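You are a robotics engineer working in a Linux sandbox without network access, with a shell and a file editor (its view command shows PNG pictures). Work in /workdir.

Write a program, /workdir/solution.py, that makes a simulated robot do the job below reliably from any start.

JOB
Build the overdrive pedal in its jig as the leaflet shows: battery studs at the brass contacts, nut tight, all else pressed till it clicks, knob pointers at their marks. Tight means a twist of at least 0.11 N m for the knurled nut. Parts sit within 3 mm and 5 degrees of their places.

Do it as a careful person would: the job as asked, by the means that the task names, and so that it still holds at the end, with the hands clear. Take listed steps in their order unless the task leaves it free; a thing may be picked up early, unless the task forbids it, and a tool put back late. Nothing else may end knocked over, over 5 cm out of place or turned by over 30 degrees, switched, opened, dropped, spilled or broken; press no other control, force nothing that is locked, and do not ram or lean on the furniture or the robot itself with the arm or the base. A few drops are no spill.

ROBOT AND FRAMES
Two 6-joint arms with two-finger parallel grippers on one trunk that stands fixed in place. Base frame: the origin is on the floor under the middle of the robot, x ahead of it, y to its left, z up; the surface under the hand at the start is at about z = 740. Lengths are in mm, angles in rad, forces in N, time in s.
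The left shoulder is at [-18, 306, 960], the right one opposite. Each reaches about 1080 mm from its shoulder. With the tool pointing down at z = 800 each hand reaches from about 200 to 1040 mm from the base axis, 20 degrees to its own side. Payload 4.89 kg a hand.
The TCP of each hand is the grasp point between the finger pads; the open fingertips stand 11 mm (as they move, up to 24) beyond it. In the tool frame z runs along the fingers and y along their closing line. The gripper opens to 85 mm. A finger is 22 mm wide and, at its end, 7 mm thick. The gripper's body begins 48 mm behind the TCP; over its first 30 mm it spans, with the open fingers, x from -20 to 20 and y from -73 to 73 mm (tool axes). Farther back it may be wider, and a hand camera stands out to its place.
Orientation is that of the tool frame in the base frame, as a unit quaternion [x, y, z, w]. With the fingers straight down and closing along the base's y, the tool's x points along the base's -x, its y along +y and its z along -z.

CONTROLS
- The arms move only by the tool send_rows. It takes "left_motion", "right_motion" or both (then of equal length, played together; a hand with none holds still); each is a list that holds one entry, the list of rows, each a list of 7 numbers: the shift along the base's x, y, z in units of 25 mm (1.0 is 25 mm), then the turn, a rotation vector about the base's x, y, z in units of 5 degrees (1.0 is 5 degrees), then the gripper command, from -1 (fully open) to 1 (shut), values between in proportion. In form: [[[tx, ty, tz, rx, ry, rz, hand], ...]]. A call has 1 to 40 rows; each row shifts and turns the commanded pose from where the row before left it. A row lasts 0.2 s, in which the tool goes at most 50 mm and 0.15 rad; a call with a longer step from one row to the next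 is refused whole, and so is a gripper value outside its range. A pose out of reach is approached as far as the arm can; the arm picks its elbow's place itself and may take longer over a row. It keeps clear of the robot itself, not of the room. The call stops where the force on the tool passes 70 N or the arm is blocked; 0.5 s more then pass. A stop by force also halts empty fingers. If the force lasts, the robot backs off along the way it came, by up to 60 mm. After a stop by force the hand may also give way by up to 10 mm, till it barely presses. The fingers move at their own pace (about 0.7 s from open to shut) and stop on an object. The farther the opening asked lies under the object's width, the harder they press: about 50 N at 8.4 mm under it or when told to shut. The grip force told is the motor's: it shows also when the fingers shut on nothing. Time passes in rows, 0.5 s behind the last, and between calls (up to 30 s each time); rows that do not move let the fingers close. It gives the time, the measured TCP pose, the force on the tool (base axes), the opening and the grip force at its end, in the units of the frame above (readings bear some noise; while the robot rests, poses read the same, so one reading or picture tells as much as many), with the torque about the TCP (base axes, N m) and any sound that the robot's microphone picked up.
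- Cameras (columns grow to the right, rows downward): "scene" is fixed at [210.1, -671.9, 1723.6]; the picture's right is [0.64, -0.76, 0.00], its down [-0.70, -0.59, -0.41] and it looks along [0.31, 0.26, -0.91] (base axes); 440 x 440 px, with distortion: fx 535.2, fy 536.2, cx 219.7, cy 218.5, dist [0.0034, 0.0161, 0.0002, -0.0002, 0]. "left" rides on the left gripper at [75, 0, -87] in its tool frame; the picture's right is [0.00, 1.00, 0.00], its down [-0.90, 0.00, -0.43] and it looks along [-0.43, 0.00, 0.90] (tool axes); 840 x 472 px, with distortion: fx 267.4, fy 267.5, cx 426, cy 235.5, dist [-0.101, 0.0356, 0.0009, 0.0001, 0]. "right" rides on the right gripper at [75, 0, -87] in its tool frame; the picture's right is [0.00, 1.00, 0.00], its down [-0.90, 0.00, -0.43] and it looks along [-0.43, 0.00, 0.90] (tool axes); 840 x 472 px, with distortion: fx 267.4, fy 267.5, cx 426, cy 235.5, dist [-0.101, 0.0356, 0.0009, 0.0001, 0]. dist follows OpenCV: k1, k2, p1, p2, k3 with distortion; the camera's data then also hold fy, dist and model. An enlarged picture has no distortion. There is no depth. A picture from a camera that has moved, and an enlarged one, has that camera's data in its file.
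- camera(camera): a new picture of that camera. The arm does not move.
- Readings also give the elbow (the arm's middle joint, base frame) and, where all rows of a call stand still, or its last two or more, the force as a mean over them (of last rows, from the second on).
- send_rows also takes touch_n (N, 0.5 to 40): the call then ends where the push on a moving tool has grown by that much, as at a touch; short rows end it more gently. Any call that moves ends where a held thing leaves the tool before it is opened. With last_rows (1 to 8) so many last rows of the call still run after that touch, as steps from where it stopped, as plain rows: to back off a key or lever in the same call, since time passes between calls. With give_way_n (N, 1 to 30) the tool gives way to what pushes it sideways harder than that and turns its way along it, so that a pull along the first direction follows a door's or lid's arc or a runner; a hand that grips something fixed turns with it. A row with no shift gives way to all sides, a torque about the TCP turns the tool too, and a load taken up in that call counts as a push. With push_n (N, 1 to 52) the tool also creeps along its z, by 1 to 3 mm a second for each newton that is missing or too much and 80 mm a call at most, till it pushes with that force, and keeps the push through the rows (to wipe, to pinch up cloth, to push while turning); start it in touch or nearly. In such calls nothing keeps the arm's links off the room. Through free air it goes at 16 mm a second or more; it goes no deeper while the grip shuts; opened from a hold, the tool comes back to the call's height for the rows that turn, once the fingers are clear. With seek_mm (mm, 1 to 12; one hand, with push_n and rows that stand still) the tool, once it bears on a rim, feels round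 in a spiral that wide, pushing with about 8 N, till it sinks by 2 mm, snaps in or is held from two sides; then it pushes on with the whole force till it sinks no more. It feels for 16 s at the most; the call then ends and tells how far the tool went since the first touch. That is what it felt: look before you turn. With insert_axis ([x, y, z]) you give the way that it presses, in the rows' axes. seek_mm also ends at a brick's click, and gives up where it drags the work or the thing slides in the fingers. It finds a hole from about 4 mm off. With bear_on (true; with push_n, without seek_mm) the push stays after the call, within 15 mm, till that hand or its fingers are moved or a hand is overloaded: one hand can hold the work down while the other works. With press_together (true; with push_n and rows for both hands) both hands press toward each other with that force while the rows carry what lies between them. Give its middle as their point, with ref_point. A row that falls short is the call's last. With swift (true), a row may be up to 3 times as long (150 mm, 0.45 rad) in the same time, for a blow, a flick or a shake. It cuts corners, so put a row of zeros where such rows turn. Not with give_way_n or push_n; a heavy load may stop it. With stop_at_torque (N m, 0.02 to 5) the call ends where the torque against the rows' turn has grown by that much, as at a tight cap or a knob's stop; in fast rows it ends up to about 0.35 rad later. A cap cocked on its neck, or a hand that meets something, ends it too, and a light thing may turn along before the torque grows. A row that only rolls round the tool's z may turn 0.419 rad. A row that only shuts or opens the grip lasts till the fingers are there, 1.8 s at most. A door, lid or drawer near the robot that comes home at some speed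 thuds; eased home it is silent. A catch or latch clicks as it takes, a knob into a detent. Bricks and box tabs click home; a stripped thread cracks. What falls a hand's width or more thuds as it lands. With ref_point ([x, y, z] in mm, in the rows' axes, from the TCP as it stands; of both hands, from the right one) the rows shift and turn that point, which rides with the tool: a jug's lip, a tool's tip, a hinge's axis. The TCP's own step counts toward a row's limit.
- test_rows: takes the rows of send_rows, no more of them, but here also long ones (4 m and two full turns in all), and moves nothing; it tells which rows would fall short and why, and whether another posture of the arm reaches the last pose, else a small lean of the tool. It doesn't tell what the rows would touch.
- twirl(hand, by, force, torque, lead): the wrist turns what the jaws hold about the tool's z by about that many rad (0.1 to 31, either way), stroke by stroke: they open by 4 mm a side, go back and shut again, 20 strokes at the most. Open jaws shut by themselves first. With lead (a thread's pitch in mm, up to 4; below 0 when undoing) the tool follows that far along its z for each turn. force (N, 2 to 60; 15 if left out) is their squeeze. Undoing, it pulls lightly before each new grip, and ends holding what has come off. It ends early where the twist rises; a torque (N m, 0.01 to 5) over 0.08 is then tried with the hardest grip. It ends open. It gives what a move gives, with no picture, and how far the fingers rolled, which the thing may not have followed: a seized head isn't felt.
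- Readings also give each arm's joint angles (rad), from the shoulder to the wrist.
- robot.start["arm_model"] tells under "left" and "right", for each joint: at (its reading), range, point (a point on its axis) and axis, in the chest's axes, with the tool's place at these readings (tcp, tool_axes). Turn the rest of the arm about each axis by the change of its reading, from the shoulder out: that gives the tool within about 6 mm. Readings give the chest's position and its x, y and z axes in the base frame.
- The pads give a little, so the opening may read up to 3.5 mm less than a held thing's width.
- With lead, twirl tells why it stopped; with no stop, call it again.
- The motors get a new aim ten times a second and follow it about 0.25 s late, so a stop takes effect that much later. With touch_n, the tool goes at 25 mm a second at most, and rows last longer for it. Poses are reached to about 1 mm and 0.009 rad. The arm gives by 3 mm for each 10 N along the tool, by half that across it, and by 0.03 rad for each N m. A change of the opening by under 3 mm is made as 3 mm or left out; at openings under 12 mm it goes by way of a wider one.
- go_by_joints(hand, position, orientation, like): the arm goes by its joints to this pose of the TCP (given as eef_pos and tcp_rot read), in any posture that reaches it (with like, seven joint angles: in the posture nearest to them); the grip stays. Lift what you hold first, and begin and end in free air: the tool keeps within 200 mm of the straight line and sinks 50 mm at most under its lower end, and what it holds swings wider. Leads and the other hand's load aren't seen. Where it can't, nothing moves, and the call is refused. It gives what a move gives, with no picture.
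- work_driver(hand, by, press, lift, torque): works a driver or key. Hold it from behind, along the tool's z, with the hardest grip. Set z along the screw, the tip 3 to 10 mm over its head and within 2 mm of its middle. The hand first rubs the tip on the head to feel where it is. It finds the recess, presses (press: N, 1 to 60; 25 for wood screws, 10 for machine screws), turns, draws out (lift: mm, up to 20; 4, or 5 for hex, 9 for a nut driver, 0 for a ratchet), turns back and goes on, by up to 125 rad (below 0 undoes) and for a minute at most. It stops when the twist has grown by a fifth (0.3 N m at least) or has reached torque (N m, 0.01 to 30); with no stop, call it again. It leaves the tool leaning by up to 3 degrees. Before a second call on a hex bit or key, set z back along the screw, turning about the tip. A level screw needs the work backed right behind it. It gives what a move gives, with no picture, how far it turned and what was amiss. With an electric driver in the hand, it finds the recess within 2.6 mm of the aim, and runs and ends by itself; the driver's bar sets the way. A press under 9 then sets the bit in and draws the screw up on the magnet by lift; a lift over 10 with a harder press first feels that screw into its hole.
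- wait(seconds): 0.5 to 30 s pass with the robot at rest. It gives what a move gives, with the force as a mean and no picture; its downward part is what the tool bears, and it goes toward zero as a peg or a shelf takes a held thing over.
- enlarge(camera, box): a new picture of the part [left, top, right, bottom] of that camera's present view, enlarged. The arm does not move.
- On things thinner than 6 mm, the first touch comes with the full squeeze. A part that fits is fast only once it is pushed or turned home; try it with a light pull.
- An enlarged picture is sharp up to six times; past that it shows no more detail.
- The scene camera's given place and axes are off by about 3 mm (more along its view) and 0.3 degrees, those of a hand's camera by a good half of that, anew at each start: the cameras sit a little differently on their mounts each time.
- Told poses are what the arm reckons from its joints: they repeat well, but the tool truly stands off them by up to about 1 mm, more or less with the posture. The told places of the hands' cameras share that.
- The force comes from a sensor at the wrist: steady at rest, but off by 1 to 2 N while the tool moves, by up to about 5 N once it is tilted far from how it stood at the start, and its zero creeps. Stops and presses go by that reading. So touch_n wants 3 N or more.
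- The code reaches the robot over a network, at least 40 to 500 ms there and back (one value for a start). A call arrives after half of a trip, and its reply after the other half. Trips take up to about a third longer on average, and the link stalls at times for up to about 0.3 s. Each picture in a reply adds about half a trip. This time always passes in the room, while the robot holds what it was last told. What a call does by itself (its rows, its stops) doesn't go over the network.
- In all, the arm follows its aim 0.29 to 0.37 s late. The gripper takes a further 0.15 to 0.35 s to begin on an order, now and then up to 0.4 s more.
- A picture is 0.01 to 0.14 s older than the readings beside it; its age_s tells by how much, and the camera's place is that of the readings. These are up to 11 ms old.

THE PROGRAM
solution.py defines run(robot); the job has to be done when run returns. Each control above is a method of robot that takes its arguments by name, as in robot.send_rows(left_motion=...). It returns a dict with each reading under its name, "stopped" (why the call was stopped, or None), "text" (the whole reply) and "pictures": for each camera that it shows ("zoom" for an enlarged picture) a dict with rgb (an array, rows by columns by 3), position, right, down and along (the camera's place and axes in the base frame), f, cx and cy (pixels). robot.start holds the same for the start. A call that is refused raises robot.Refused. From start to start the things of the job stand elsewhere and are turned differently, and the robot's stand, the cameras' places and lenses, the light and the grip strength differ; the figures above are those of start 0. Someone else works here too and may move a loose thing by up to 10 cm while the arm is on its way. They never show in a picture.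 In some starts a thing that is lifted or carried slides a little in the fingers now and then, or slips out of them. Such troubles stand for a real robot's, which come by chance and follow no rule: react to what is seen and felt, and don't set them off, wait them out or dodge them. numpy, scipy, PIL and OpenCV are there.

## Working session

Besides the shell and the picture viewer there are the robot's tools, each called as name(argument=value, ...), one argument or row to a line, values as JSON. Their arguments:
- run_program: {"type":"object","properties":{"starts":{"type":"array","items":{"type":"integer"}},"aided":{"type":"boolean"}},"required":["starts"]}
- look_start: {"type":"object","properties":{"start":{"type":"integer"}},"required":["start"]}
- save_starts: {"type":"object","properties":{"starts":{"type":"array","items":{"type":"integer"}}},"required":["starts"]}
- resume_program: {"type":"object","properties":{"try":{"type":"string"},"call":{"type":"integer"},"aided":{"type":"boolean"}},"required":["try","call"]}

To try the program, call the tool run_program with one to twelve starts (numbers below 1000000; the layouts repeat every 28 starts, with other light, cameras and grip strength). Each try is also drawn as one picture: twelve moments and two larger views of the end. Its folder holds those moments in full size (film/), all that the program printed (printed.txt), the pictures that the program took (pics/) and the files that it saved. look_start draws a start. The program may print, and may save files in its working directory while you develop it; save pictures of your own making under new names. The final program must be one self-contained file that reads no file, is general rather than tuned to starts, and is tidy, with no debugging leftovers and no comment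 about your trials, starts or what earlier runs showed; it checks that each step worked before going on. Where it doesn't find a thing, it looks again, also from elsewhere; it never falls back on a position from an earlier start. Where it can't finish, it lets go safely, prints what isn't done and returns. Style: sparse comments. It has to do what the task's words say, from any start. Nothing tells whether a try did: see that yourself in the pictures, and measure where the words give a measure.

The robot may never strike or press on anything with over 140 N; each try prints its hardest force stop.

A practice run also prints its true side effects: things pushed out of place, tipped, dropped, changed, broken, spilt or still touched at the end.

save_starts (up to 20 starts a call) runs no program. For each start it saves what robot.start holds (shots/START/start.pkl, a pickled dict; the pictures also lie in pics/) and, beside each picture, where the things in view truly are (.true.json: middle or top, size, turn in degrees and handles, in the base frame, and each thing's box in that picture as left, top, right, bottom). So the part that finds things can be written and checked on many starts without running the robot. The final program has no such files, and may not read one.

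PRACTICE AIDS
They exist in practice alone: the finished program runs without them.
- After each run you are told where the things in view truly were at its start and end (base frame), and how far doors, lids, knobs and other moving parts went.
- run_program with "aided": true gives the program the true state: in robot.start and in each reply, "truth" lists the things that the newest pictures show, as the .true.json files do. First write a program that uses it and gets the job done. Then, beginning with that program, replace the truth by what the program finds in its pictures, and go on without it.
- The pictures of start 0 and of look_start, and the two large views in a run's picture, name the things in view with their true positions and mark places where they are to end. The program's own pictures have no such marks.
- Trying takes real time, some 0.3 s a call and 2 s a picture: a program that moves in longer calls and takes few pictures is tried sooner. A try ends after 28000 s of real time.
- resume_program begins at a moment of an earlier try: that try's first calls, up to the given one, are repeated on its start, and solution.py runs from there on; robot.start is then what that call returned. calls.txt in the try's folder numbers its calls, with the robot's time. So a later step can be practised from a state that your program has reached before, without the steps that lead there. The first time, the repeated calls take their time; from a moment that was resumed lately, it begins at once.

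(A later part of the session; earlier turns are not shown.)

```bash
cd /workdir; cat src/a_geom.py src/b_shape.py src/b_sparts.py
```

```text
"""Builds the overdrive pedal: finds each part with the hand cameras, sets it upright if need be, and fits it."""
import copy
import itertools
import re

import cv2
import numpy as np
from scipy import ndimage
from scipy.spatial.transform import Rotation

X, Y, Z = np.eye(3)
DEG = np.pi / 180


class Trouble(Exception):
    """A step did not work out."""


class Lost(Trouble):
    """The named part is nowhere to be seen."""


# ---------------------------------------------------------------- poses (4 x 4 matrices)

def unit(v):
    return np.asarray(v, float) / (np.linalg.norm(v) + 1e-12)


def pose(position=(0, 0, 0), rotation=None):
    T = np.eye(4)
    T[:3, 3] = position
    if rotation is not None:
        T[:3, :3] = rotation
    return T


def rot(vector):
    return cv2.Rodrigues(np.asarray(vector, float))[0]


def rotvec(R):
    return Rotation.from_matrix(R[:3, :3]).as_rotvec()


def turn(vector, about=(0, 0, 0)):
    R = rot(vector)
    return pose(about - R @ about, R)


def flat(x, y, z, yaw=0.0):
    return pose((x, y, z), rot(Z * yaw))


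def inv(T):
    return pose(-T[:3, :3].T @ T[:3, 3], T[:3, :3].T)


def apply(T, points):
    return np.asarray(points, float) @ T[:3, :3].T + T[:3, 3]


def shifted(T, by):
    return pose(T[:3, 3] + by, T[:3, :3])


def angle(a, b):
    return float(np.arccos(np.clip(unit(a) @ unit(b), -1, 1)))


def angle_about(axis, a, b):
    return float(np.arctan2(axis @ np.cross(a, b), a @ b - (a @ axis) * (b @ axis)))


def swing(a, b):
    """The smallest rotation that takes direction a to direction b."""
    axis = np.cross(a, b)
    if np.linalg.norm(axis) < 1e-9:
        axis = np.cross(a, X if abs(unit(a)[0]) < 0.9 else Y)
    return rot(unit(axis) * angle(a, b))


def wrap(a):
    return (a + np.pi) % (2 * np.pi) - np.pi


def heading(v):
    return float(np.arctan2(v[1], v[0]))


def level(a):
    return np.array([np.cos(a), np.sin(a), 0.0])


def hand_axes(yaw, lean=0.0):
    """Fingers down, the camera looking toward yaw; a positive lean lowers the camera's side."""
    return rot(Z * yaw) @ rot(-Y * lean) @ np.diag([-1.0, 1.0, -1.0])


# ---------------------------------------------------------------- shapes

class Shape:
    """Boxes and upright cylinders that hide what is behind them, and the edges that pictures show."""

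    def __init__(self, step=2.0):
        self.step, self.face = step, np.zeros(3)
        self.boxes, self.rounds, self.flanks = np.zeros((0, 2, 3)), np.zeros((0, 5)), []
        self.points, self.tangents, self.faces = np.zeros((3, 0, 3))

    def _add(self, points, tangents, faces=None):
        self.points = np.vstack([self.points, points])
        self.tangents = np.vstack([self.tangents, np.broadcast_to(tangents, points.shape)])
        self.faces = np.vstack([self.faces, np.broadcast_to(self.face if faces is None else faces, points.shape)])
        return self

    def on(self, face):
        """What is added next is drawn on a face that looks this way, and is not seen at a grazing angle."""
        self.face = np.array(face, float)
        return self

    def _along(self, length, least):
        count = max(least, int(length / self.step + 0.513))
        return (np.arange(count)[:, None] + 0.5) / count

    def line(self, a, b):
        a, b = np.array(a, float), np.array(b, float)
        return self._add(a + (b - a) * self._along(np.linalg.norm(b - a), 1), unit(b - a))

    def outline(self, corners, z):
        for a, b in zip(corners, corners[1:] + corners[:1]):
            self.line((*a, z), (*b, z))
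        return self

    def rectangle(self, xs, ys, z):
        return self.outline([(xs[0], ys[0]), (xs[1], ys[0]), (xs[1], ys[1]), (xs[0], ys[1])], z)

    def circle(self, x, y, r, z):
        a = 2 * np.pi * self._along(2 * np.pi * r, 8)
        return self._add(np.hstack([x + r * np.cos(a), y + r * np.sin(a), z + 0 * a]),
                         np.hstack([-np.sin(a), np.cos(a), 0 * a]))

    def block(self, xs, ys, zs):
        self.boxes = np.vstack([self.boxes, np.sort(np.transpose([xs, ys, zs]), axis=0)[None]])
        return self

    def box(self, xs, ys, zs, foot=True):
        for x, y in itertools.product(xs, ys):
            self.line((x, y, zs[0]), (x, y, zs[1]))
        if foot:
            self.rectangle(xs, ys, zs[0])
        return self.rectangle(xs, ys, zs[1]).block(xs, ys, zs)

    def cylinder(self, x, y, r, zs, bevel=0.0, foot=True):
        self.rounds = np.vstack([self.rounds, (x, y, r, zs[0], zs[1] - bevel)])
        self.flanks.append((x, y, r, zs[0] + (zs[1] - bevel - zs[0]) * self._along(zs[1] - bevel - zs[0], 1)))
        if foot:
            self.circle(x, y, r, zs[0])
        if bevel:
            self.rounds = np.vstack([self.rounds, (x, y, r - bevel, zs[1] - bevel, zs[1])])
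            self.circle(x, y, r - bevel, zs[1])
        return self.circle(x, y, r, zs[1] - bevel)

    def include(self, other, at):
        """Adds another shape, shifted but not turned."""
        x, y, z = at
        self.boxes = np.vstack([self.boxes, other.boxes + at])
        self.rounds = np.vstack([self.rounds, other.rounds + (x, y, 0, z, z)])
        self.flanks += [(a + x, b + y, r, heights + z) for a, b, r, heights in other.flanks]
        return self._add(other.points + at, other.tangents, other.faces)

    def edges(self, eye):
        """Edge points and their tangents, with the outlines of the cylinders as seen from eye."""
        shown = self.faces @ unit(eye - self.points[0]) >= 0.25 * self.faces.any(axis=1)
        points = [self.points[shown]]
        for x, y, r, heights in self.flanks:
            dx, dy = eye[0] - x, eye[1] - y
            if np.hypot(dx, dy) > 1.5 * r:
                for side in (-1, 1):
                    a = np.arctan2(dy, dx) + side * np.arccos(r / np.hypot(dx, dy))
                    points.append((x + r * np.cos(a), y + r * np.sin(a), 0) + heights * Z)
        points = np.vstack(points)
        return points, np.vstack([self.tangents[shown], np.tile(Z, (len(points) - shown.sum(), 1))])

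    def hides(self, points, eye, grow=-0.06):
        ray = eye - points
        ray[np.abs(ray) < 1e-6] = 1e-6
        hidden = np.zeros(len(points), bool)
        if len(self.boxes):
            a = (self.boxes[:, None, 0] - grow - points) / ray
            b = (self.boxes[:, None, 1] + grow - points) / ray
            hidden |= (np.maximum(np.minimum(a, b).max(2), 0) < np.minimum(np.maximum(a, b).min(2), 1)).any(0)
        if len(self.rounds):
            x, y, r, low, high = self.rounds.T[:, :, None]
            dx, dy, square = points[:, 0] - x, points[:, 1] - y, ray[:, 0] ** 2 + ray[:, 1] ** 2
            middle = -(dx * ray[:, 0] + dy * ray[:, 1]) / square
            half = np.sqrt(np.maximum(middle ** 2 - (dx * dx + dy * dy - (r + grow) ** 2) / square, 0))
            a, b = (low - grow - points[:, 2]) / ray[:, 2], (high + grow - points[:, 2]) / ray[:, 2]
            enter = np.maximum(np.maximum(middle - half, np.minimum(a, b)), 0)
            hidden |= (enter < np.minimum(np.minimum(middle + half, np.maximum(a, b)), 1)).any(0)
        return hidden

    @property
    def bounds(self):
        return self.points.min(0), self.points.max(0)

    @property
    def centre(self):
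        return sum(self.bounds) / 2

    def distance(self, points):
        """How far each point is from the solids (from their common box, if far); negative inside."""
        low, high = self.bounds
        result = np.linalg.norm(np.maximum(np.maximum(low - points, points - high), 0), axis=1)
        near = result < 15
        points, gaps = points[near], []
        if len(self.boxes):
            out = np.maximum(self.boxes[:, None, 0] - points, points - self.boxes[:, None, 1])
            gaps.append(np.linalg.norm(np.maximum(out, 0), axis=2) + np.minimum(out.max(2), 0))
        if len(self.rounds):
            x, y, r, low, high = self.rounds.T[:, :, None]
            a = np.hypot(points[:, 0] - x, points[:, 1] - y) - r
            b = np.maximum(low - points[:, 2], points[:, 2] - high)
            gaps.append(np.hypot(np.maximum(a, 0), np.maximum(b, 0)) + np.minimum(np.maximum(a, b), 0))
        result[near] = np.vstack(gaps).min(0)
        return result


def fingertip(width):
    """How far the fingertips stand beyond the TCP."""
    return float(np.interp(width, [0, 17, 25, 42, 64, 85], [23.5, 23.8, 23.5, 21.6, 17.5, 11.0]))


def gripper_shape(width):
    shape, tip, half = Shape(), fingertip(width), width / 2
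    for s in (-1, 1):
        shape.block((-11, 11), (s * half, s * (half + 7.5)), (tip - 38, tip))
        shape.block((-8, 8), (s * half, s * (half + 14)), (tip - 38, tip - 14))
        shape.block((-19, 19), (s * half, s * (half + 32)), (-60, tip - 38))
    return shape.block((-38, 38), (-45, 45), (-150, -50))


def finger_points(width):
    points = [(x, s * (width / 2 + part * (7.5 + 0.42 * up)), fingertip(width) - up)
              for s in (-1, 1) for up in (0, 3, 6, 10, 15, 21, 28, 37) for x in (-11, -5.5, 0, 5.5, 11)
              for part in ((0, 0.5, 1) if up == 0 or abs(x) == 11 else (0, 1))]
    return np.array(points)


def hand_balls(width):
    """Balls (x, y, z, radius) that fill the hand behind its fingers, with its camera and plug."""
    side = max(width / 2 + 24, 50)
    links = [(x, s * y, z, 10) for s in (-1, 1) for x in (-9, 9)
             for y, z in ((width / 2 + 15, fingertip(width) - 46), (width / 2 + 22, -40), (side, -56), (side, -72))]
    body = [(0, 0, z, 42) for z in (-92, -112, -132, -152)]
    camera = [(x, y, z, 15) for y in (-8, 8) for x, z in ((80, -92), (66, -98), (84, -106), (50, -112))]
    plug = [(x, y, -135, 18) for x in (-45, -58) for y in (-10, 10)]
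    return np.array(links + body + camera + plug)


# ---------------------------------------------------------------- the kit
# Jig frame: origin on the mat under the base plate's middle, y toward the knobs, x toward the brass contacts.

TABLE = 740.0
MAT_X, MAT_Y, MAT_THICK = (-330, 330), (-145, 105), 11.0
LEAFLET = (210, 96.5, 265)
SHAFTS = {'red': (-15, 46), 'blue': (15, 46), 'yellow': (0, 20)}
SWITCH = (0, -17.5)
BARS = [((-150.3, -110), (y, y + 6.1), (0, 6.3)) for y in (-17.7, 32.4)]
LETTERING = Shape().rectangle((-70, 70), (-140, -125), 0)


def plate_shape():
    s = Shape(3.0).rectangle((-28, 28), (-63, 63), 4.5).block((-28, 28), (-63, 63), (0, 4.5))
    for x, y in itertools.product((-18, 18), (-22, 28)):
        s.cylinder(x, y, 3.5, (4.5, 12)).cylinder(x, y, 1.75, (12, 17.8), foot=False)
    for y in (-50.3, -37.4):
        s.box((23.5, 24.9), (y - 3.9, y + 3.9), (4.5, 15.4))
    s.rectangle((-14.9, 14.9), (-53.7, -33.9), 5.1).box((-14.9, 14.9), (-30, -27.2), (4.5, 8.8))
    return s.box((-24.8, -23.6), (-53.7, -33.9), (4.5, 10)).block((-20, 20), (-60.2, -57.6), (4.5, 8.4))


def jig_shape():
    s = Shape(3.0)
    for a, b in itertools.product((-1, 1), (-1, 1)):
        corner = [(35, 70), (14, 70), (14, 63.8), (28.8, 63.8), (28.8, 47), (35, 47)]
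        s.outline([(a * x, b * y) for x, y in corner], 4.4)
        s.line((a * 35, b * 70, 0), (a * 14, b * 70, 0)).line((a * 35, b * 70, 0), (a * 35, b * 47, 0))
        s.block((a * 14, a * 35), (b * 63.8, b * 70), (0, 4.4)).block((a * 28.8, a * 35), (b * 47, b * 70), (0, 4.4))
    return s


def mat_outline():
    return Shape(8.0).rectangle((-326.8, 326.8), (-143, 101.8), 0)


def mat_shape():
    s = mat_outline().block(MAT_X, MAT_Y, (-MAT_THICK, 0)).include(jig_shape(), (0, 0, 0))
    return s.box(*BARS[0]).box(*BARS[1])


def leaflet_shape():
    s = Shape(10.0)
    corners = [(-210, -LEAFLET[1], 0), (210, -LEAFLET[1], 0), (210, 0, LEAFLET[2]), (-210, 0, LEAFLET[2])]
    for a, b in zip(corners, corners[1:] + corners[:1]):
        s.line(a, b)
    return s


def board_shape():
    s = Shape(2.5).rectangle((-23, 23), (-26.1, 54.8), 2.1).block((-23, 23), (-26.1, 54.8), (0, 2.1))
    for a in (-1, 1):
        s.circle(a * 18, -22, 2.35, 2.1).circle(a * 18, 28, 2.35, 2.1).cylinder(a * 19, 15, 2.45, (2.1, 8.3))
    for x, y in SHAFTS.values():
        s.cylinder(x, y, 7.8, (2.1, 17.9), 0.9, foot=False).cylinder(x, y, 3.1, (17.9, 34), 1.1, foot=False)
    s.box((-9, 9), (-26.5, -8.5), (2.1, 18)).box((-10.5, 10.5), (-4.7, 7.3), (2.1, 7.2))
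    return s.cylinder(*SWITCH, 5.85, (18, 30.4), 0.9).cylinder(*SWITCH, 4.25, (30.4, 43.1), 1.1, foot=False)


def chip_body():
    return Shape(1.2).box((-10, 10), (-4.45, 4.45), (0, 9))


def chip_shape():
    s = chip_body()
    for x, y in itertools.product(np.arange(-3, 4) * 2.54, (-4.6, 4.6)):
        s.on(unit(Y * y)).line((x - 0.68, y, 0.9), (x - 0.68, y, 5.2)).line((x + 0.68, y, 0.9), (x + 0.68, y, 5.2))
        s.line((x - 0.68, y, 5.2), (x + 0.68, y, 5.2)).line((x - 0.68, y, 0.9), (x + 0.68, y, 0.9))
    return s


def battery_shape():
    s = Shape(2.0).box((-21.55, 21.55), (-12.5, 12.5), (0.3, 16.05)).line((9.7, -12, 16.5), (9.7, 12, 16.5))
    for a in (-1, 1):
        s.line((9.7, a * 12.7, 1), (9.7, a * 12.7, 16)).line((a * 1.15 - 0.1, -5, 16.5), (a * 4.9 - 0.1, 5.2, 16.5))
    return s


def cover_shape():
    s = Shape(3.0).box((-28, 28), (-63, 63), (0, 28)).circle(*SWITCH, 6.5, 28)
    for x, y in SHAFTS.values():
        s.circle(x, y, 3.7, 28).circle(x, y, 6, 28).circle(x, y, 10.3, 28)
        s.rectangle((x - 0.85, x + 0.85), (y + 10.3, y + 14.5), 28)
    return s


def nut_shape():
    return Shape(1.2).cylinder(0, 0, 12.5, (0, 9)).circle(0, 0, 6.25, 9).circle(0, 0, 7.3, 0)


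def cap_shape():
    return Shape(1.2).cylinder(0, 0, 10.55, (0, 12), 1.2).circle(0, 0, 5.6, 0)


def knob_body():
    return Shape(1.2).cylinder(0, 0, 8.15, (0, 15.9), 0.8).circle(0, 0, 8.15, 11.9).circle(0, 0, 4.3, 0)


def knob_shape():
    s = knob_body()
    s.step = 0.6
    s.rectangle((-1, 1), (0.4, 8.3), 16.25)
    s.step = 3.0
    return s.line((-1, 8.4, 3), (-1, 8.4, 15)).line((1, 8.4, 3), (1, 8.4, 15))
```

```bash
cd /workdir; cat src/c_fit.py src/c_match.py src/c_parts.py
```

```text
# ---------------------------------------------------------------- fitting shapes to pictures

def camera_pose(picture):
    axes = np.transpose([picture['right'], picture['down'], picture['along']])
    return pose(picture['position'], Rotation.from_matrix(axes).as_matrix())


def sample(image, uv):
    """Bilinear values of an image at pixel positions (..., 2)."""
    grid = np.asarray(uv, np.float32)
    values = cv2.remap(image, grid if grid.ndim == 3 else grid[None], None, cv2.INTER_LINEAR)
    return values if grid.ndim == 3 else values[0]


class View:
    """An undistorted picture with the poses of its camera and hand."""

    def __init__(self, picture, camera, tool, width):
        self.rgb, self.f = picture['rgb'], picture['f']
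        self.middle = np.array([picture['cx'], picture['cy']]) - 0.5
        self.camera, self.tool, self.gripper = camera, tool, gripper_shape(width)
        self.levels, self.dim = {}, None

    @property
    def eye(self):
        return self.camera[:3, 3]

    def project(self, points):
        local = (points - self.eye) @ self.camera[:3, :3]
        depth = np.maximum(local[..., 2], 1.0)
        return local[..., :2] / depth[..., None] * self.f + self.middle, depth

    def rays(self, uv):
        return np.concatenate([(uv - self.middle) / self.f, np.ones_like(uv[..., :1])], -1) @ self.camera[:3, :3].T

    def shows(self, points, others=()):
        uv, _ = self.project(points)
        seen = np.all((uv > 3) & (uv < np.array(self.rgb.shape[1::-1]) - 4), axis=1)
        points = points + 0.012 * (self.eye - points)
        for shape, T in [(self.gripper, self.tool), *others]:
            back = inv(T)
            seen &= ~shape.hides(apply(back, points), apply(back, self.eye), 0.5)
        return seen

    def dimmed(self):
        """The view with all that is brighter than its surroundings levelled, which brings dark things out."""
        if self.dim is None:
            shrink = min(0.4 * (self.eye[2] - TABLE) / self.f, 1)
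            around = cv2.medianBlur(cv2.resize(self.rgb, None, fx=shrink, fy=shrink, interpolation=cv2.INTER_AREA), 17)
            self.dim = copy.copy(self)
            self.dim.rgb = np.minimum(self.rgb, cv2.convertScaleAbs(cv2.resize(around, self.rgb.shape[1::-1]), alpha=1.15))
            self.dim.levels = {}
        return self.dim

    def gradients(self, level):
        """Colour structure tensor at half the size for each level, in units of the picture's grain."""
        if level not in self.levels:
            image = np.log(self.rgb.astype(np.float32) + 30)
            for _ in range(level):
                image = cv2.pyrDown(image)
            image = cv2.GaussianBlur(image, (0, 0), 1.0 if level == 0 else 0.6)
            gx, gy = cv2.Sobel(image, -1, 1, 0) / 8, cv2.Sobel(image, -1, 0, 1) / 8
            tensor = cv2.merge([cv2.transform(g, np.ones((1, 3))) for g in (gx * gx, gx * gy, gy * gy)])
            grain = np.sqrt(np.median(tensor[::3, ::3, 0] + tensor[::3, ::3, 2]))
            self.levels[level] = tensor / (2 * grain + 0.008) ** 2
        return self.levels[level]

    def edge_strength(self, uv, normals, level):
        """From 0 to 1: how clearly an edge with the given normal runs through each pixel position."""
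        J = sample(self.gradients(level), uv / 2 ** level)
        nx, ny = normals[:, None, 0], normals[:, None, 1]
        across = np.maximum(J[..., 0] * nx * nx + 2 * J[..., 1] * nx * ny + J[..., 2] * ny * ny, 0)
        along = np.maximum(J[..., 0] + J[..., 2] - across, 0)
        strength = np.maximum(np.sqrt(across) - 1.5 * np.sqrt(along), 0)
        return strength / (strength + 1.5)


def whole_view(picture, tool, width):
    f, cx, cy = picture['f'], picture['cx'] - 0.5, picture['cy'] - 0.5
    lens, plain = (np.array([[f, 0, cx], [0, fy, cy], [0, 0, 1]]) for fy in (picture.get('fy', f), f))
    rgb = cv2.undistort(picture['rgb'], lens, np.array(picture.get('dist', np.zeros(4))), None, plain)
    return View(dict(picture, rgb=rgb), camera_pose(picture), tool, width)


class Trace:
    """The edges of a shape that one view can see."""

    def __init__(self, view, shape, T, others=(), thin=1):
        eye = apply(inv(T), view.eye)
        points, tangents = (a[::thin] for a in shape.edges(eye))
        steep = np.abs(tangents @ unit(eye - points.mean(0))) > 0.94
        seen = ~steep & ~shape.hides(points, eye) & view.shows(apply(T, points), others)
        self.view, self.points, self.tangents = view, points[seen], tangents[seen]

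    def lay(self, T):
        self.world = apply(T, self.points)
        self.uv, depth = self.view.project(self.world)
        self.scale = self.view.f / depth
        along = self.view.project(self.world + self.tangents @ T[:3, :3].T * 0.1)[0] - self.uv
        self.normals = along[:, ::-1] * (1, -1) / (np.linalg.norm(along, axis=1, keepdims=True) + 1e-9)

    def search(self, T, reach):
        """For each point the offset (mm) to the best edge within reach, and that edge's strength."""
        self.lay(T)
        steps = np.linspace(-reach, reach, 17)
        level = int(np.clip(np.round(np.log2(reach / 8 * self.scale.mean())), 0, 3))
        strength = self.view.edge_strength(
            self.uv[:, None] + self.normals[:, None] * (steps * self.scale[:, None])[..., None], self.normals, level)
        left, mid, right = strength[:, :-2], strength[:, 1:-1], strength[:, 2:]
        peaks = mid * ((mid >= left) & (mid > right))
        best = np.arange(len(mid)), np.argmax(peaks * np.exp(-1.5 * (steps[1:-1] / reach) ** 2), axis=1)
        between = 0.5 * (left[best] - right[best]) / np.minimum(left[best] - 2 * mid[best] + right[best], -1e-6)
        return steps[best[1] + 1] + np.clip(between, -0.5, 0.5) * reach / 8, peaks[best]

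    def pull(self):
        """How far each point moves along its normal, in mm, for a shift of the point in space."""
        local = (self.uv - self.view.middle) / self.view.f
        return np.column_stack([self.normals, -(self.normals * local).sum(1)]) @ self.view.camera[:3, :3].T


def trust(offset, strength, reach):
    return strength ** 2 / (1 + (offset / (0.35 * reach)) ** 2) ** 2


def fit(shape, T, views, reaches, others=(), prior=None, thin=1):
    """Moves a shape onto its edges in the views. prior: a pose, and spreads of shift and turn in the given axes."""
    centre = shape.points.mean(0)
    anchor, spread, axes = prior or (T, (20, 20, 20, 0.4, 0.4, 0.4), np.eye(3))
    frame = np.kron(np.eye(2), axes)
    stiffness = frame @ np.diag(1 / np.square(spread)) @ frame.T
    for reach in reaches:
        traces = [t for t in (Trace(v, shape, T, others, thin) for v in views) if len(t.points) > 3]
        for _ in range(3):
            pivot = apply(T, centre)
            H = stiffness.copy()
            g = stiffness @ np.r_[apply(anchor, centre) - pivot, rotvec(anchor @ inv(T))]
            for trace in traces:
                offset, strength = trace.search(T, reach)
                pull = trace.pull()
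                J = np.hstack([pull, np.cross(trace.world - pivot, pull)])
                weighted = J.T * trust(offset, strength, reach * 1.5) * thin / (0.5 * reach) ** 2
                H += weighted @ J
                g += weighted @ offset
            step = np.linalg.solve(H, g) * 1.2
            T = shifted(turn(step[3:], pivot) @ T, step[:3])
    return T


def agreement(shape, T, views, others, within):
    """For each visible point of a shape, the strength of the edge that lies there and the direction across it."""
    found, across = [np.zeros(0)], [np.zeros((0, 3))]
    for trace in (Trace(v, shape, T, others) for v in views):
        if len(trace.points):
            offset, strength = trace.search(T, 3 * within)
            found.append(strength * np.exp(-0.5 * (offset / within) ** 2))
            across.append(trace.pull())
    return np.concatenate(found), np.vstack(across)


def support(shape, T, views, others=(), within=0.4):
    """The mean strength of the edges that lie where the shape has them."""
    found, _ = agreement(shape, T, views, others, within)
    return found.sum() / max(len(found), 10)


def certainty(shape, T, views, others=()):
    """The support in the direction that has the least of it; low also if most of the shape is hidden."""
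    found, across = agreement(shape, T, views, others, 0.4)
    weights = (across @ np.transpose([level(a * 15 * DEG) for a in range(12)])) ** 2
    share = len(found) / max(sum(len(Trace(view, shape, T).points) for view in views), 20)
    return (found @ weights / (weights.sum(0) + 1e-6)).min() * min(share / 0.6, 1)


def best_shift(shape, T, views, reach, step):
    """The best pose of a shape among those shifted in its own plane by up to reach."""
    traces = [t for t in (Trace(v, shape, T) for v in views) if len(t.points)]
    shifts = np.arange(-reach, reach + 0.01, step)

    def score(U):
        return sum(strength @ np.exp(-2 * (offset / step) ** 2) for offset, strength in (t.search(U, 1.5 * step) for t in traces))
    return max((T @ pose((x, y, 0)) for x in shifts for y in shifts), key=score)


def adjust_mount(shape, T, views, mount):
    """Fits the camera's seat on the hand together with the pose of a shape on the mat, seen from several sides."""
    change = np.zeros(6)
    stiffness = np.diag(1 / np.square([20, 20, 0.5, 0.003, 0.003, 0.3, 1.7, 1.7, 4, 0.003, 0.003, 0.003]))
    for reach in (5, 5, 5, 4, 4, 3, 3, 2, 2, 2, 1.2, 1.2, 1.2, 0.8, 0.8):
        astray = np.r_[0, 0, T[2, 3] - TABLE - MAT_THICK, -rotvec(swing(T[:3, 2], Z)), change]
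        H, g = stiffness.copy(), -stiffness @ astray
        for view in views:
            trace = Trace(view, shape, T)
            if len(trace.points) > 3:
                offset, strength = trace.search(T, reach)
                pull, R = trace.pull(), view.camera[:3, :3]
                J = np.hstack([pull, np.cross(trace.world - T[:3, 3], pull),
                               -pull @ R, -np.cross(trace.world - view.eye, pull) @ R])
                weighted = J.T * trust(offset, strength, reach * 1.5) / max(reach, 1.5) ** 2
                H += weighted @ J
                g += weighted @ offset
        step = np.linalg.solve(H, g)
        T = shifted(turn(step[3:6], T[:3, 3]) @ T, step[:3])
        change += step[6:]
        seat = mount @ pose(change[:3], rot(change[3:]))
        for view in views:
            view.camera = view.tool @ seat
    return T, seat


# ---------------------------------------------------------------- searching for a shape's pose

CLUTTER = 0.22


def edge_maps(view, centre, cell, half):
    """Edge strengths above clutter for eight directions, on a grid of cells about the image of a point."""
    middle, depth = view.project(centre)
    pitch = cell * view.f / depth
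    steps = np.arange(-half, half + 1) * pitch
    uv = middle + np.stack(np.meshgrid(steps, steps), -1)
    level = int(np.clip(np.log2(pitch), 0, 3))
    seen = view.shows((view.eye + view.rays(uv) * depth).reshape(-1, 3)).reshape(uv.shape[:2])
    maps = []
    for a in np.arange(8) * np.pi / 8:
        strength = view.edge_strength(uv, np.array([[np.cos(a), np.sin(a)]]), level).astype(np.float32)
        spread = (strength + cv2.dilate(strength, np.ones((3, 3)))) / 2
        maps.append((spread - 0.5 * cv2.blur(spread, (9, 9)) - 0.7 * CLUTTER) * seen)
    return np.array(maps, np.float32), middle, pitch


def scan(shape, rotations, views, spot, reach, cell, gaps):
    """For each rotation the best score and pose of a shape near a spot; gaps tells how far points are from a rest."""
    body = shape.points - shape.centre
    depths = np.array([-(body @ R[2]).min() for R in rotations])
    across = np.arange(-reach, reach + 0.01, cell)
    places = np.stack(np.meshgrid(spot[0] + across, spot[1] + across, np.arange(TABLE, TABLE + 95, cell)), -1).reshape(-1, 3)
    clear = gaps(places)
    resting = (clear > 0.6 * depths.min()) & (clear < depths.max() + 1.5 * cell + 1)
    centre, clear = places[resting].mean(0), clear[resting]
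    shifts = places[resting] - centre
    margin = int(np.linalg.norm(shifts, axis=1).max() / cell * 1.3) + 1
    half = margin + int(np.linalg.norm(body, axis=1).max() / cell * 1.5) + 2
    thin = max(1, int(1.5 * cell / shape.step))
    scores = np.zeros((len(rotations), len(shifts)), np.float32)
    for view in views:
        maps, middle, pitch = edge_maps(view, centre, cell, half)
        du, dv = np.round((view.project(centre + shifts)[0] - middle) / pitch).astype(int).clip(-margin, margin).T
        windows = np.lib.stride_tricks.sliding_window_view(maps, (np.ptp(dv) + 1, np.ptp(du) + 1), (1, 2))
        for score, R in zip(scores, rotations):
            eye = shape.centre + (view.eye - centre) @ R
            points, tangents = (a[::thin] for a in shape.edges(eye))
            seen = ~shape.hides(points, eye)
            world = centre + (points[seen] - shape.centre) @ R.T
            uv = view.project(world)[0]
            along = view.project(world + tangents[seen] @ R.T * 0.1)[0] - uv
            bins = np.round(np.arctan2(along[:, 0], -along[:, 1]) * 8 / np.pi).astype(int) % 8
            u, v = np.round((uv - middle) / pitch).astype(int).clip(margin - half, half - margin).T + half
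            lengths = np.minimum(np.linalg.norm(along, axis=1) / (0.1 * pitch / cell), 1).astype(np.float32)
            score += np.tensordot(lengths, windows[bins, v + dv.min(), u + du.min()], 1)[dv - dv.min(), du - du.min()]
    scores[(clear > depths[:, None] + 1.5 * cell + 1) | (centre[2] + shifts[:, 2] < TABLE + depths[:, None] - cell)] = -np.inf
    return [(float(score.max()), pose(centre + shifts[score.argmax()] - R @ shape.centre, R))
            for score, R in zip(scores, rotations)]


def evidence(shape, T, views, within, others=()):
    """The length of the edges that are where the shape has them, less a charge for each that is not."""
    return (agreement(shape, T, views, others, within)[0] - CLUTTER).sum() * shape.step


def eased_evidence(shape, T, views, others):
    """The evidence if the shape may shift a little for each view, as the cameras' places are not quite true."""
    play = T, (0.6, 0.6, 0.3, 0.001, 0.001, 0.001), np.eye(3)
    return sum(evidence(shape, fit(shape, T, [view], (1.2, 0.8), others, play), [view], 0.3, others) for view in views)


def attitudes(ups, step):
    """Rotations that put one of the given directions of a shape upward, at all headings."""
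    return [rot(Z * yaw) @ swing(up, Z) for up in ups for yaw in np.arange(0, 2 * np.pi - 1e-3, step)]


def all_round(count):
    """Directions spread evenly over the sphere."""
    heights = 1 - (2 * np.arange(count) + 1) / count
    return [level(2.39996 * i) * np.sqrt(1 - z * z) + Z * z for i, z in enumerate(heights)]


def around(up, *tilts):
    """A direction and rings of directions tilted from it."""
    R = swing(Z, up)
    return [up] + [R @ rot(level(a) * tilt * DEG) @ Z for tilt in tilts for a in np.arange(8) * np.pi / 4]


# ---------------------------------------------------------------- the loose parts

def tint(colour):
    return np.log(colour + 12.0) - np.log(colour + 12.0).mean()


class Part:
    """A loose part: its looks, how it is handled, its seat on the plate, and where it is now.

    colour is its colour beside a mat of grey 70; ups are the directions of it that may point up; twins are turns
    that leave it looking nearly the same. A pinch is (closing line, width, middle, half sides) of two opposite
    faces; a round part's may have any heading. tip is the fingertips' height on it. Above its seat it may meet a rim
    at lead_in, and should go freely down to catch. shove is the hardest push while it is held. A part that clicks
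    has press: a point to press on, with the opening for that.
    """

    def __init__(self, name, shape, seat, colour, ups, twins, pinches, tip, lead_in, catch, shove, press=None, body=None):
        self.name, self.shape, self.seat, self.colour = name, shape, pose(seat), np.array(colour, float)
        self.pinches, self.tip, self.lead_in, self.catch = pinches, tip, lead_in, catch
        self.shove, self.press, self.body = shove, press, body or shape
        self.round, self.dark, self.knob = not len(shape.boxes), max(colour) < 60, name.endswith('knob')
        self.radius = np.linalg.norm(shape.points - shape.centre, axis=1).max()
        self.cell = float(np.clip(self.radius / 13, 1, 3))
        self.ups, self.yaw_step = ups, min(15 * DEG, 3 * self.cell / self.radius)
        self.twins = [np.eye(4)] + [turn(v * DEG, self.body.centre) for v in twins]
        self.pose, self.doubt, self.guesses, self.misses = None, 0.0, [], []
        self.fast, self.fitted, self.tries = False, False, 0

    @property
    def centre(self):
        return apply(self.pose, self.shape.centre)

    def rest(self, T):
        """Which of its directions points up once it lies flat, from a pose near that."""
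        up = T[2, :3]
        rests = [Z, -Z] + ([unit(up * (1, 1, 0))] if self.round else [X, -X, Y, -Y])
        return max(rests, key=lambda rest: rest @ up)

    def seats(self, grasp):
        """Its poses on the plate that all count as seated."""
        if self.name in ('nut', 'cap'):
            return [self.seat @ turn(Z * (a - heading(grasp.tool[:3, 1]))) for a in np.arange(4) * np.pi / 2]
        return [self.seat @ turn(Z * a) for a in ((0, np.pi) if self.name == 'chip' else (0,))]

    def likeness(self, colours):
        """From 0 to 1: how like its own the given logarithmic colours are."""
        apart = colours - np.log((self.colour + 12) / 82)
        brighter = apart.mean(-1, keepdims=True)
        spread = 0.25 * np.linalg.norm(tint(self.colour)) + 0.16
        return np.exp(-0.5 * (((apart - brighter) ** 2).sum(-1) / spread ** 2 + (brighter[..., 0] / 0.45) ** 2))


def kit():
    """The parts in the order of the leaflet."""
    meridian = [rot(X * a * DEG) @ Z for a in range(0, 181, 15)]
    rolls = [Z * a for a in range(15, 360, 15)]
    flips = [level(a * DEG) * 180 for a in np.arange(0, 180, 7.5)]
    return [
        Part('board', board_shape(), (0, 0, 12), (25, 75, 40), around(Z, 12), [Z * 180],
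             [(X, 18, (*SWITCH, 10), (0, 9, 8))], tip=9, lead_in=6.5, catch=1, shove=10, press=((0, -1, 2.1), 27)),
        Part('chip', chip_shape(), (0, 1.3, 16.5), (42, 39, 37), around(Z, 18, 36) + [X],
             [X * 90, X * 180, X * 270],
             [(X, 20, Z * 4.5, (0, 4.4, 4.5)), (Y, 9, Z * 4.5, (10, 0, 4.5)), (Z, 9, Z * 4.5, (10, 4.4, 0))],
             tip=3.5, lead_in=12, catch=2.6, shove=42, press=((0, 0.5, 9), 0), body=chip_body()),
        Part('battery', battery_shape(), (-1, -43.8, 5.1), (100, 45, 145), around(Z, 17) + [Y, -Y],
             [Z * 180, Y * 180, X * 180],
             [(X, 46, (1, 0, 8.2), (0, 12, 8.2)), (Y, 25.7, Z * 8.2, (21, 0, 8.2)), (Z, 16.4, Z * 8.2, (21, 12, 0))],
             tip=11.5, lead_in=11, catch=0.6, shove=10),
        Part('cover', cover_shape(), (0, 0, 4.5), (25, 110, 110), around(Z, 13), [Z * 180],
             [(X, 56, Z * 14, (0, 45, 14))], tip=15, lead_in=51, catch=2.2, shove=42, press=((0, 2.6, 28), 0)),
        Part('nut', nut_shape(), (*SWITCH, 33.4), (110, 75, 20), meridian[:7], [X * 180],
             [(X, 25, Z * 4.5, Z * 4.5)], tip=2.5, lead_in=22, catch=9, shove=0),
        Part('cap', cap_shape(), (*SWITCH, 46.5), (135, 135, 135), meridian, [X * 180],
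             [(X, 21, Z * 5.5, Z * 5.5)], tip=2.5, lead_in=9, catch=2.7, shove=20, press=(Z * 12, 0)),
        *(Part(f'{name} knob', knob_shape(), (*SHAFTS[name], 34), colour, meridian, rolls + flips,
               [(X, 16.3, Z * 7.5, Z * 7.5)], tip=5, lead_in=13, catch=2.7, shove=20, press=(Z * 16, 0),
               body=knob_body())
          for name, colour in (('red', (165, 25, 30)), ('blue', (35, 75, 155)), ('yellow', (195, 160, 25))))]
```

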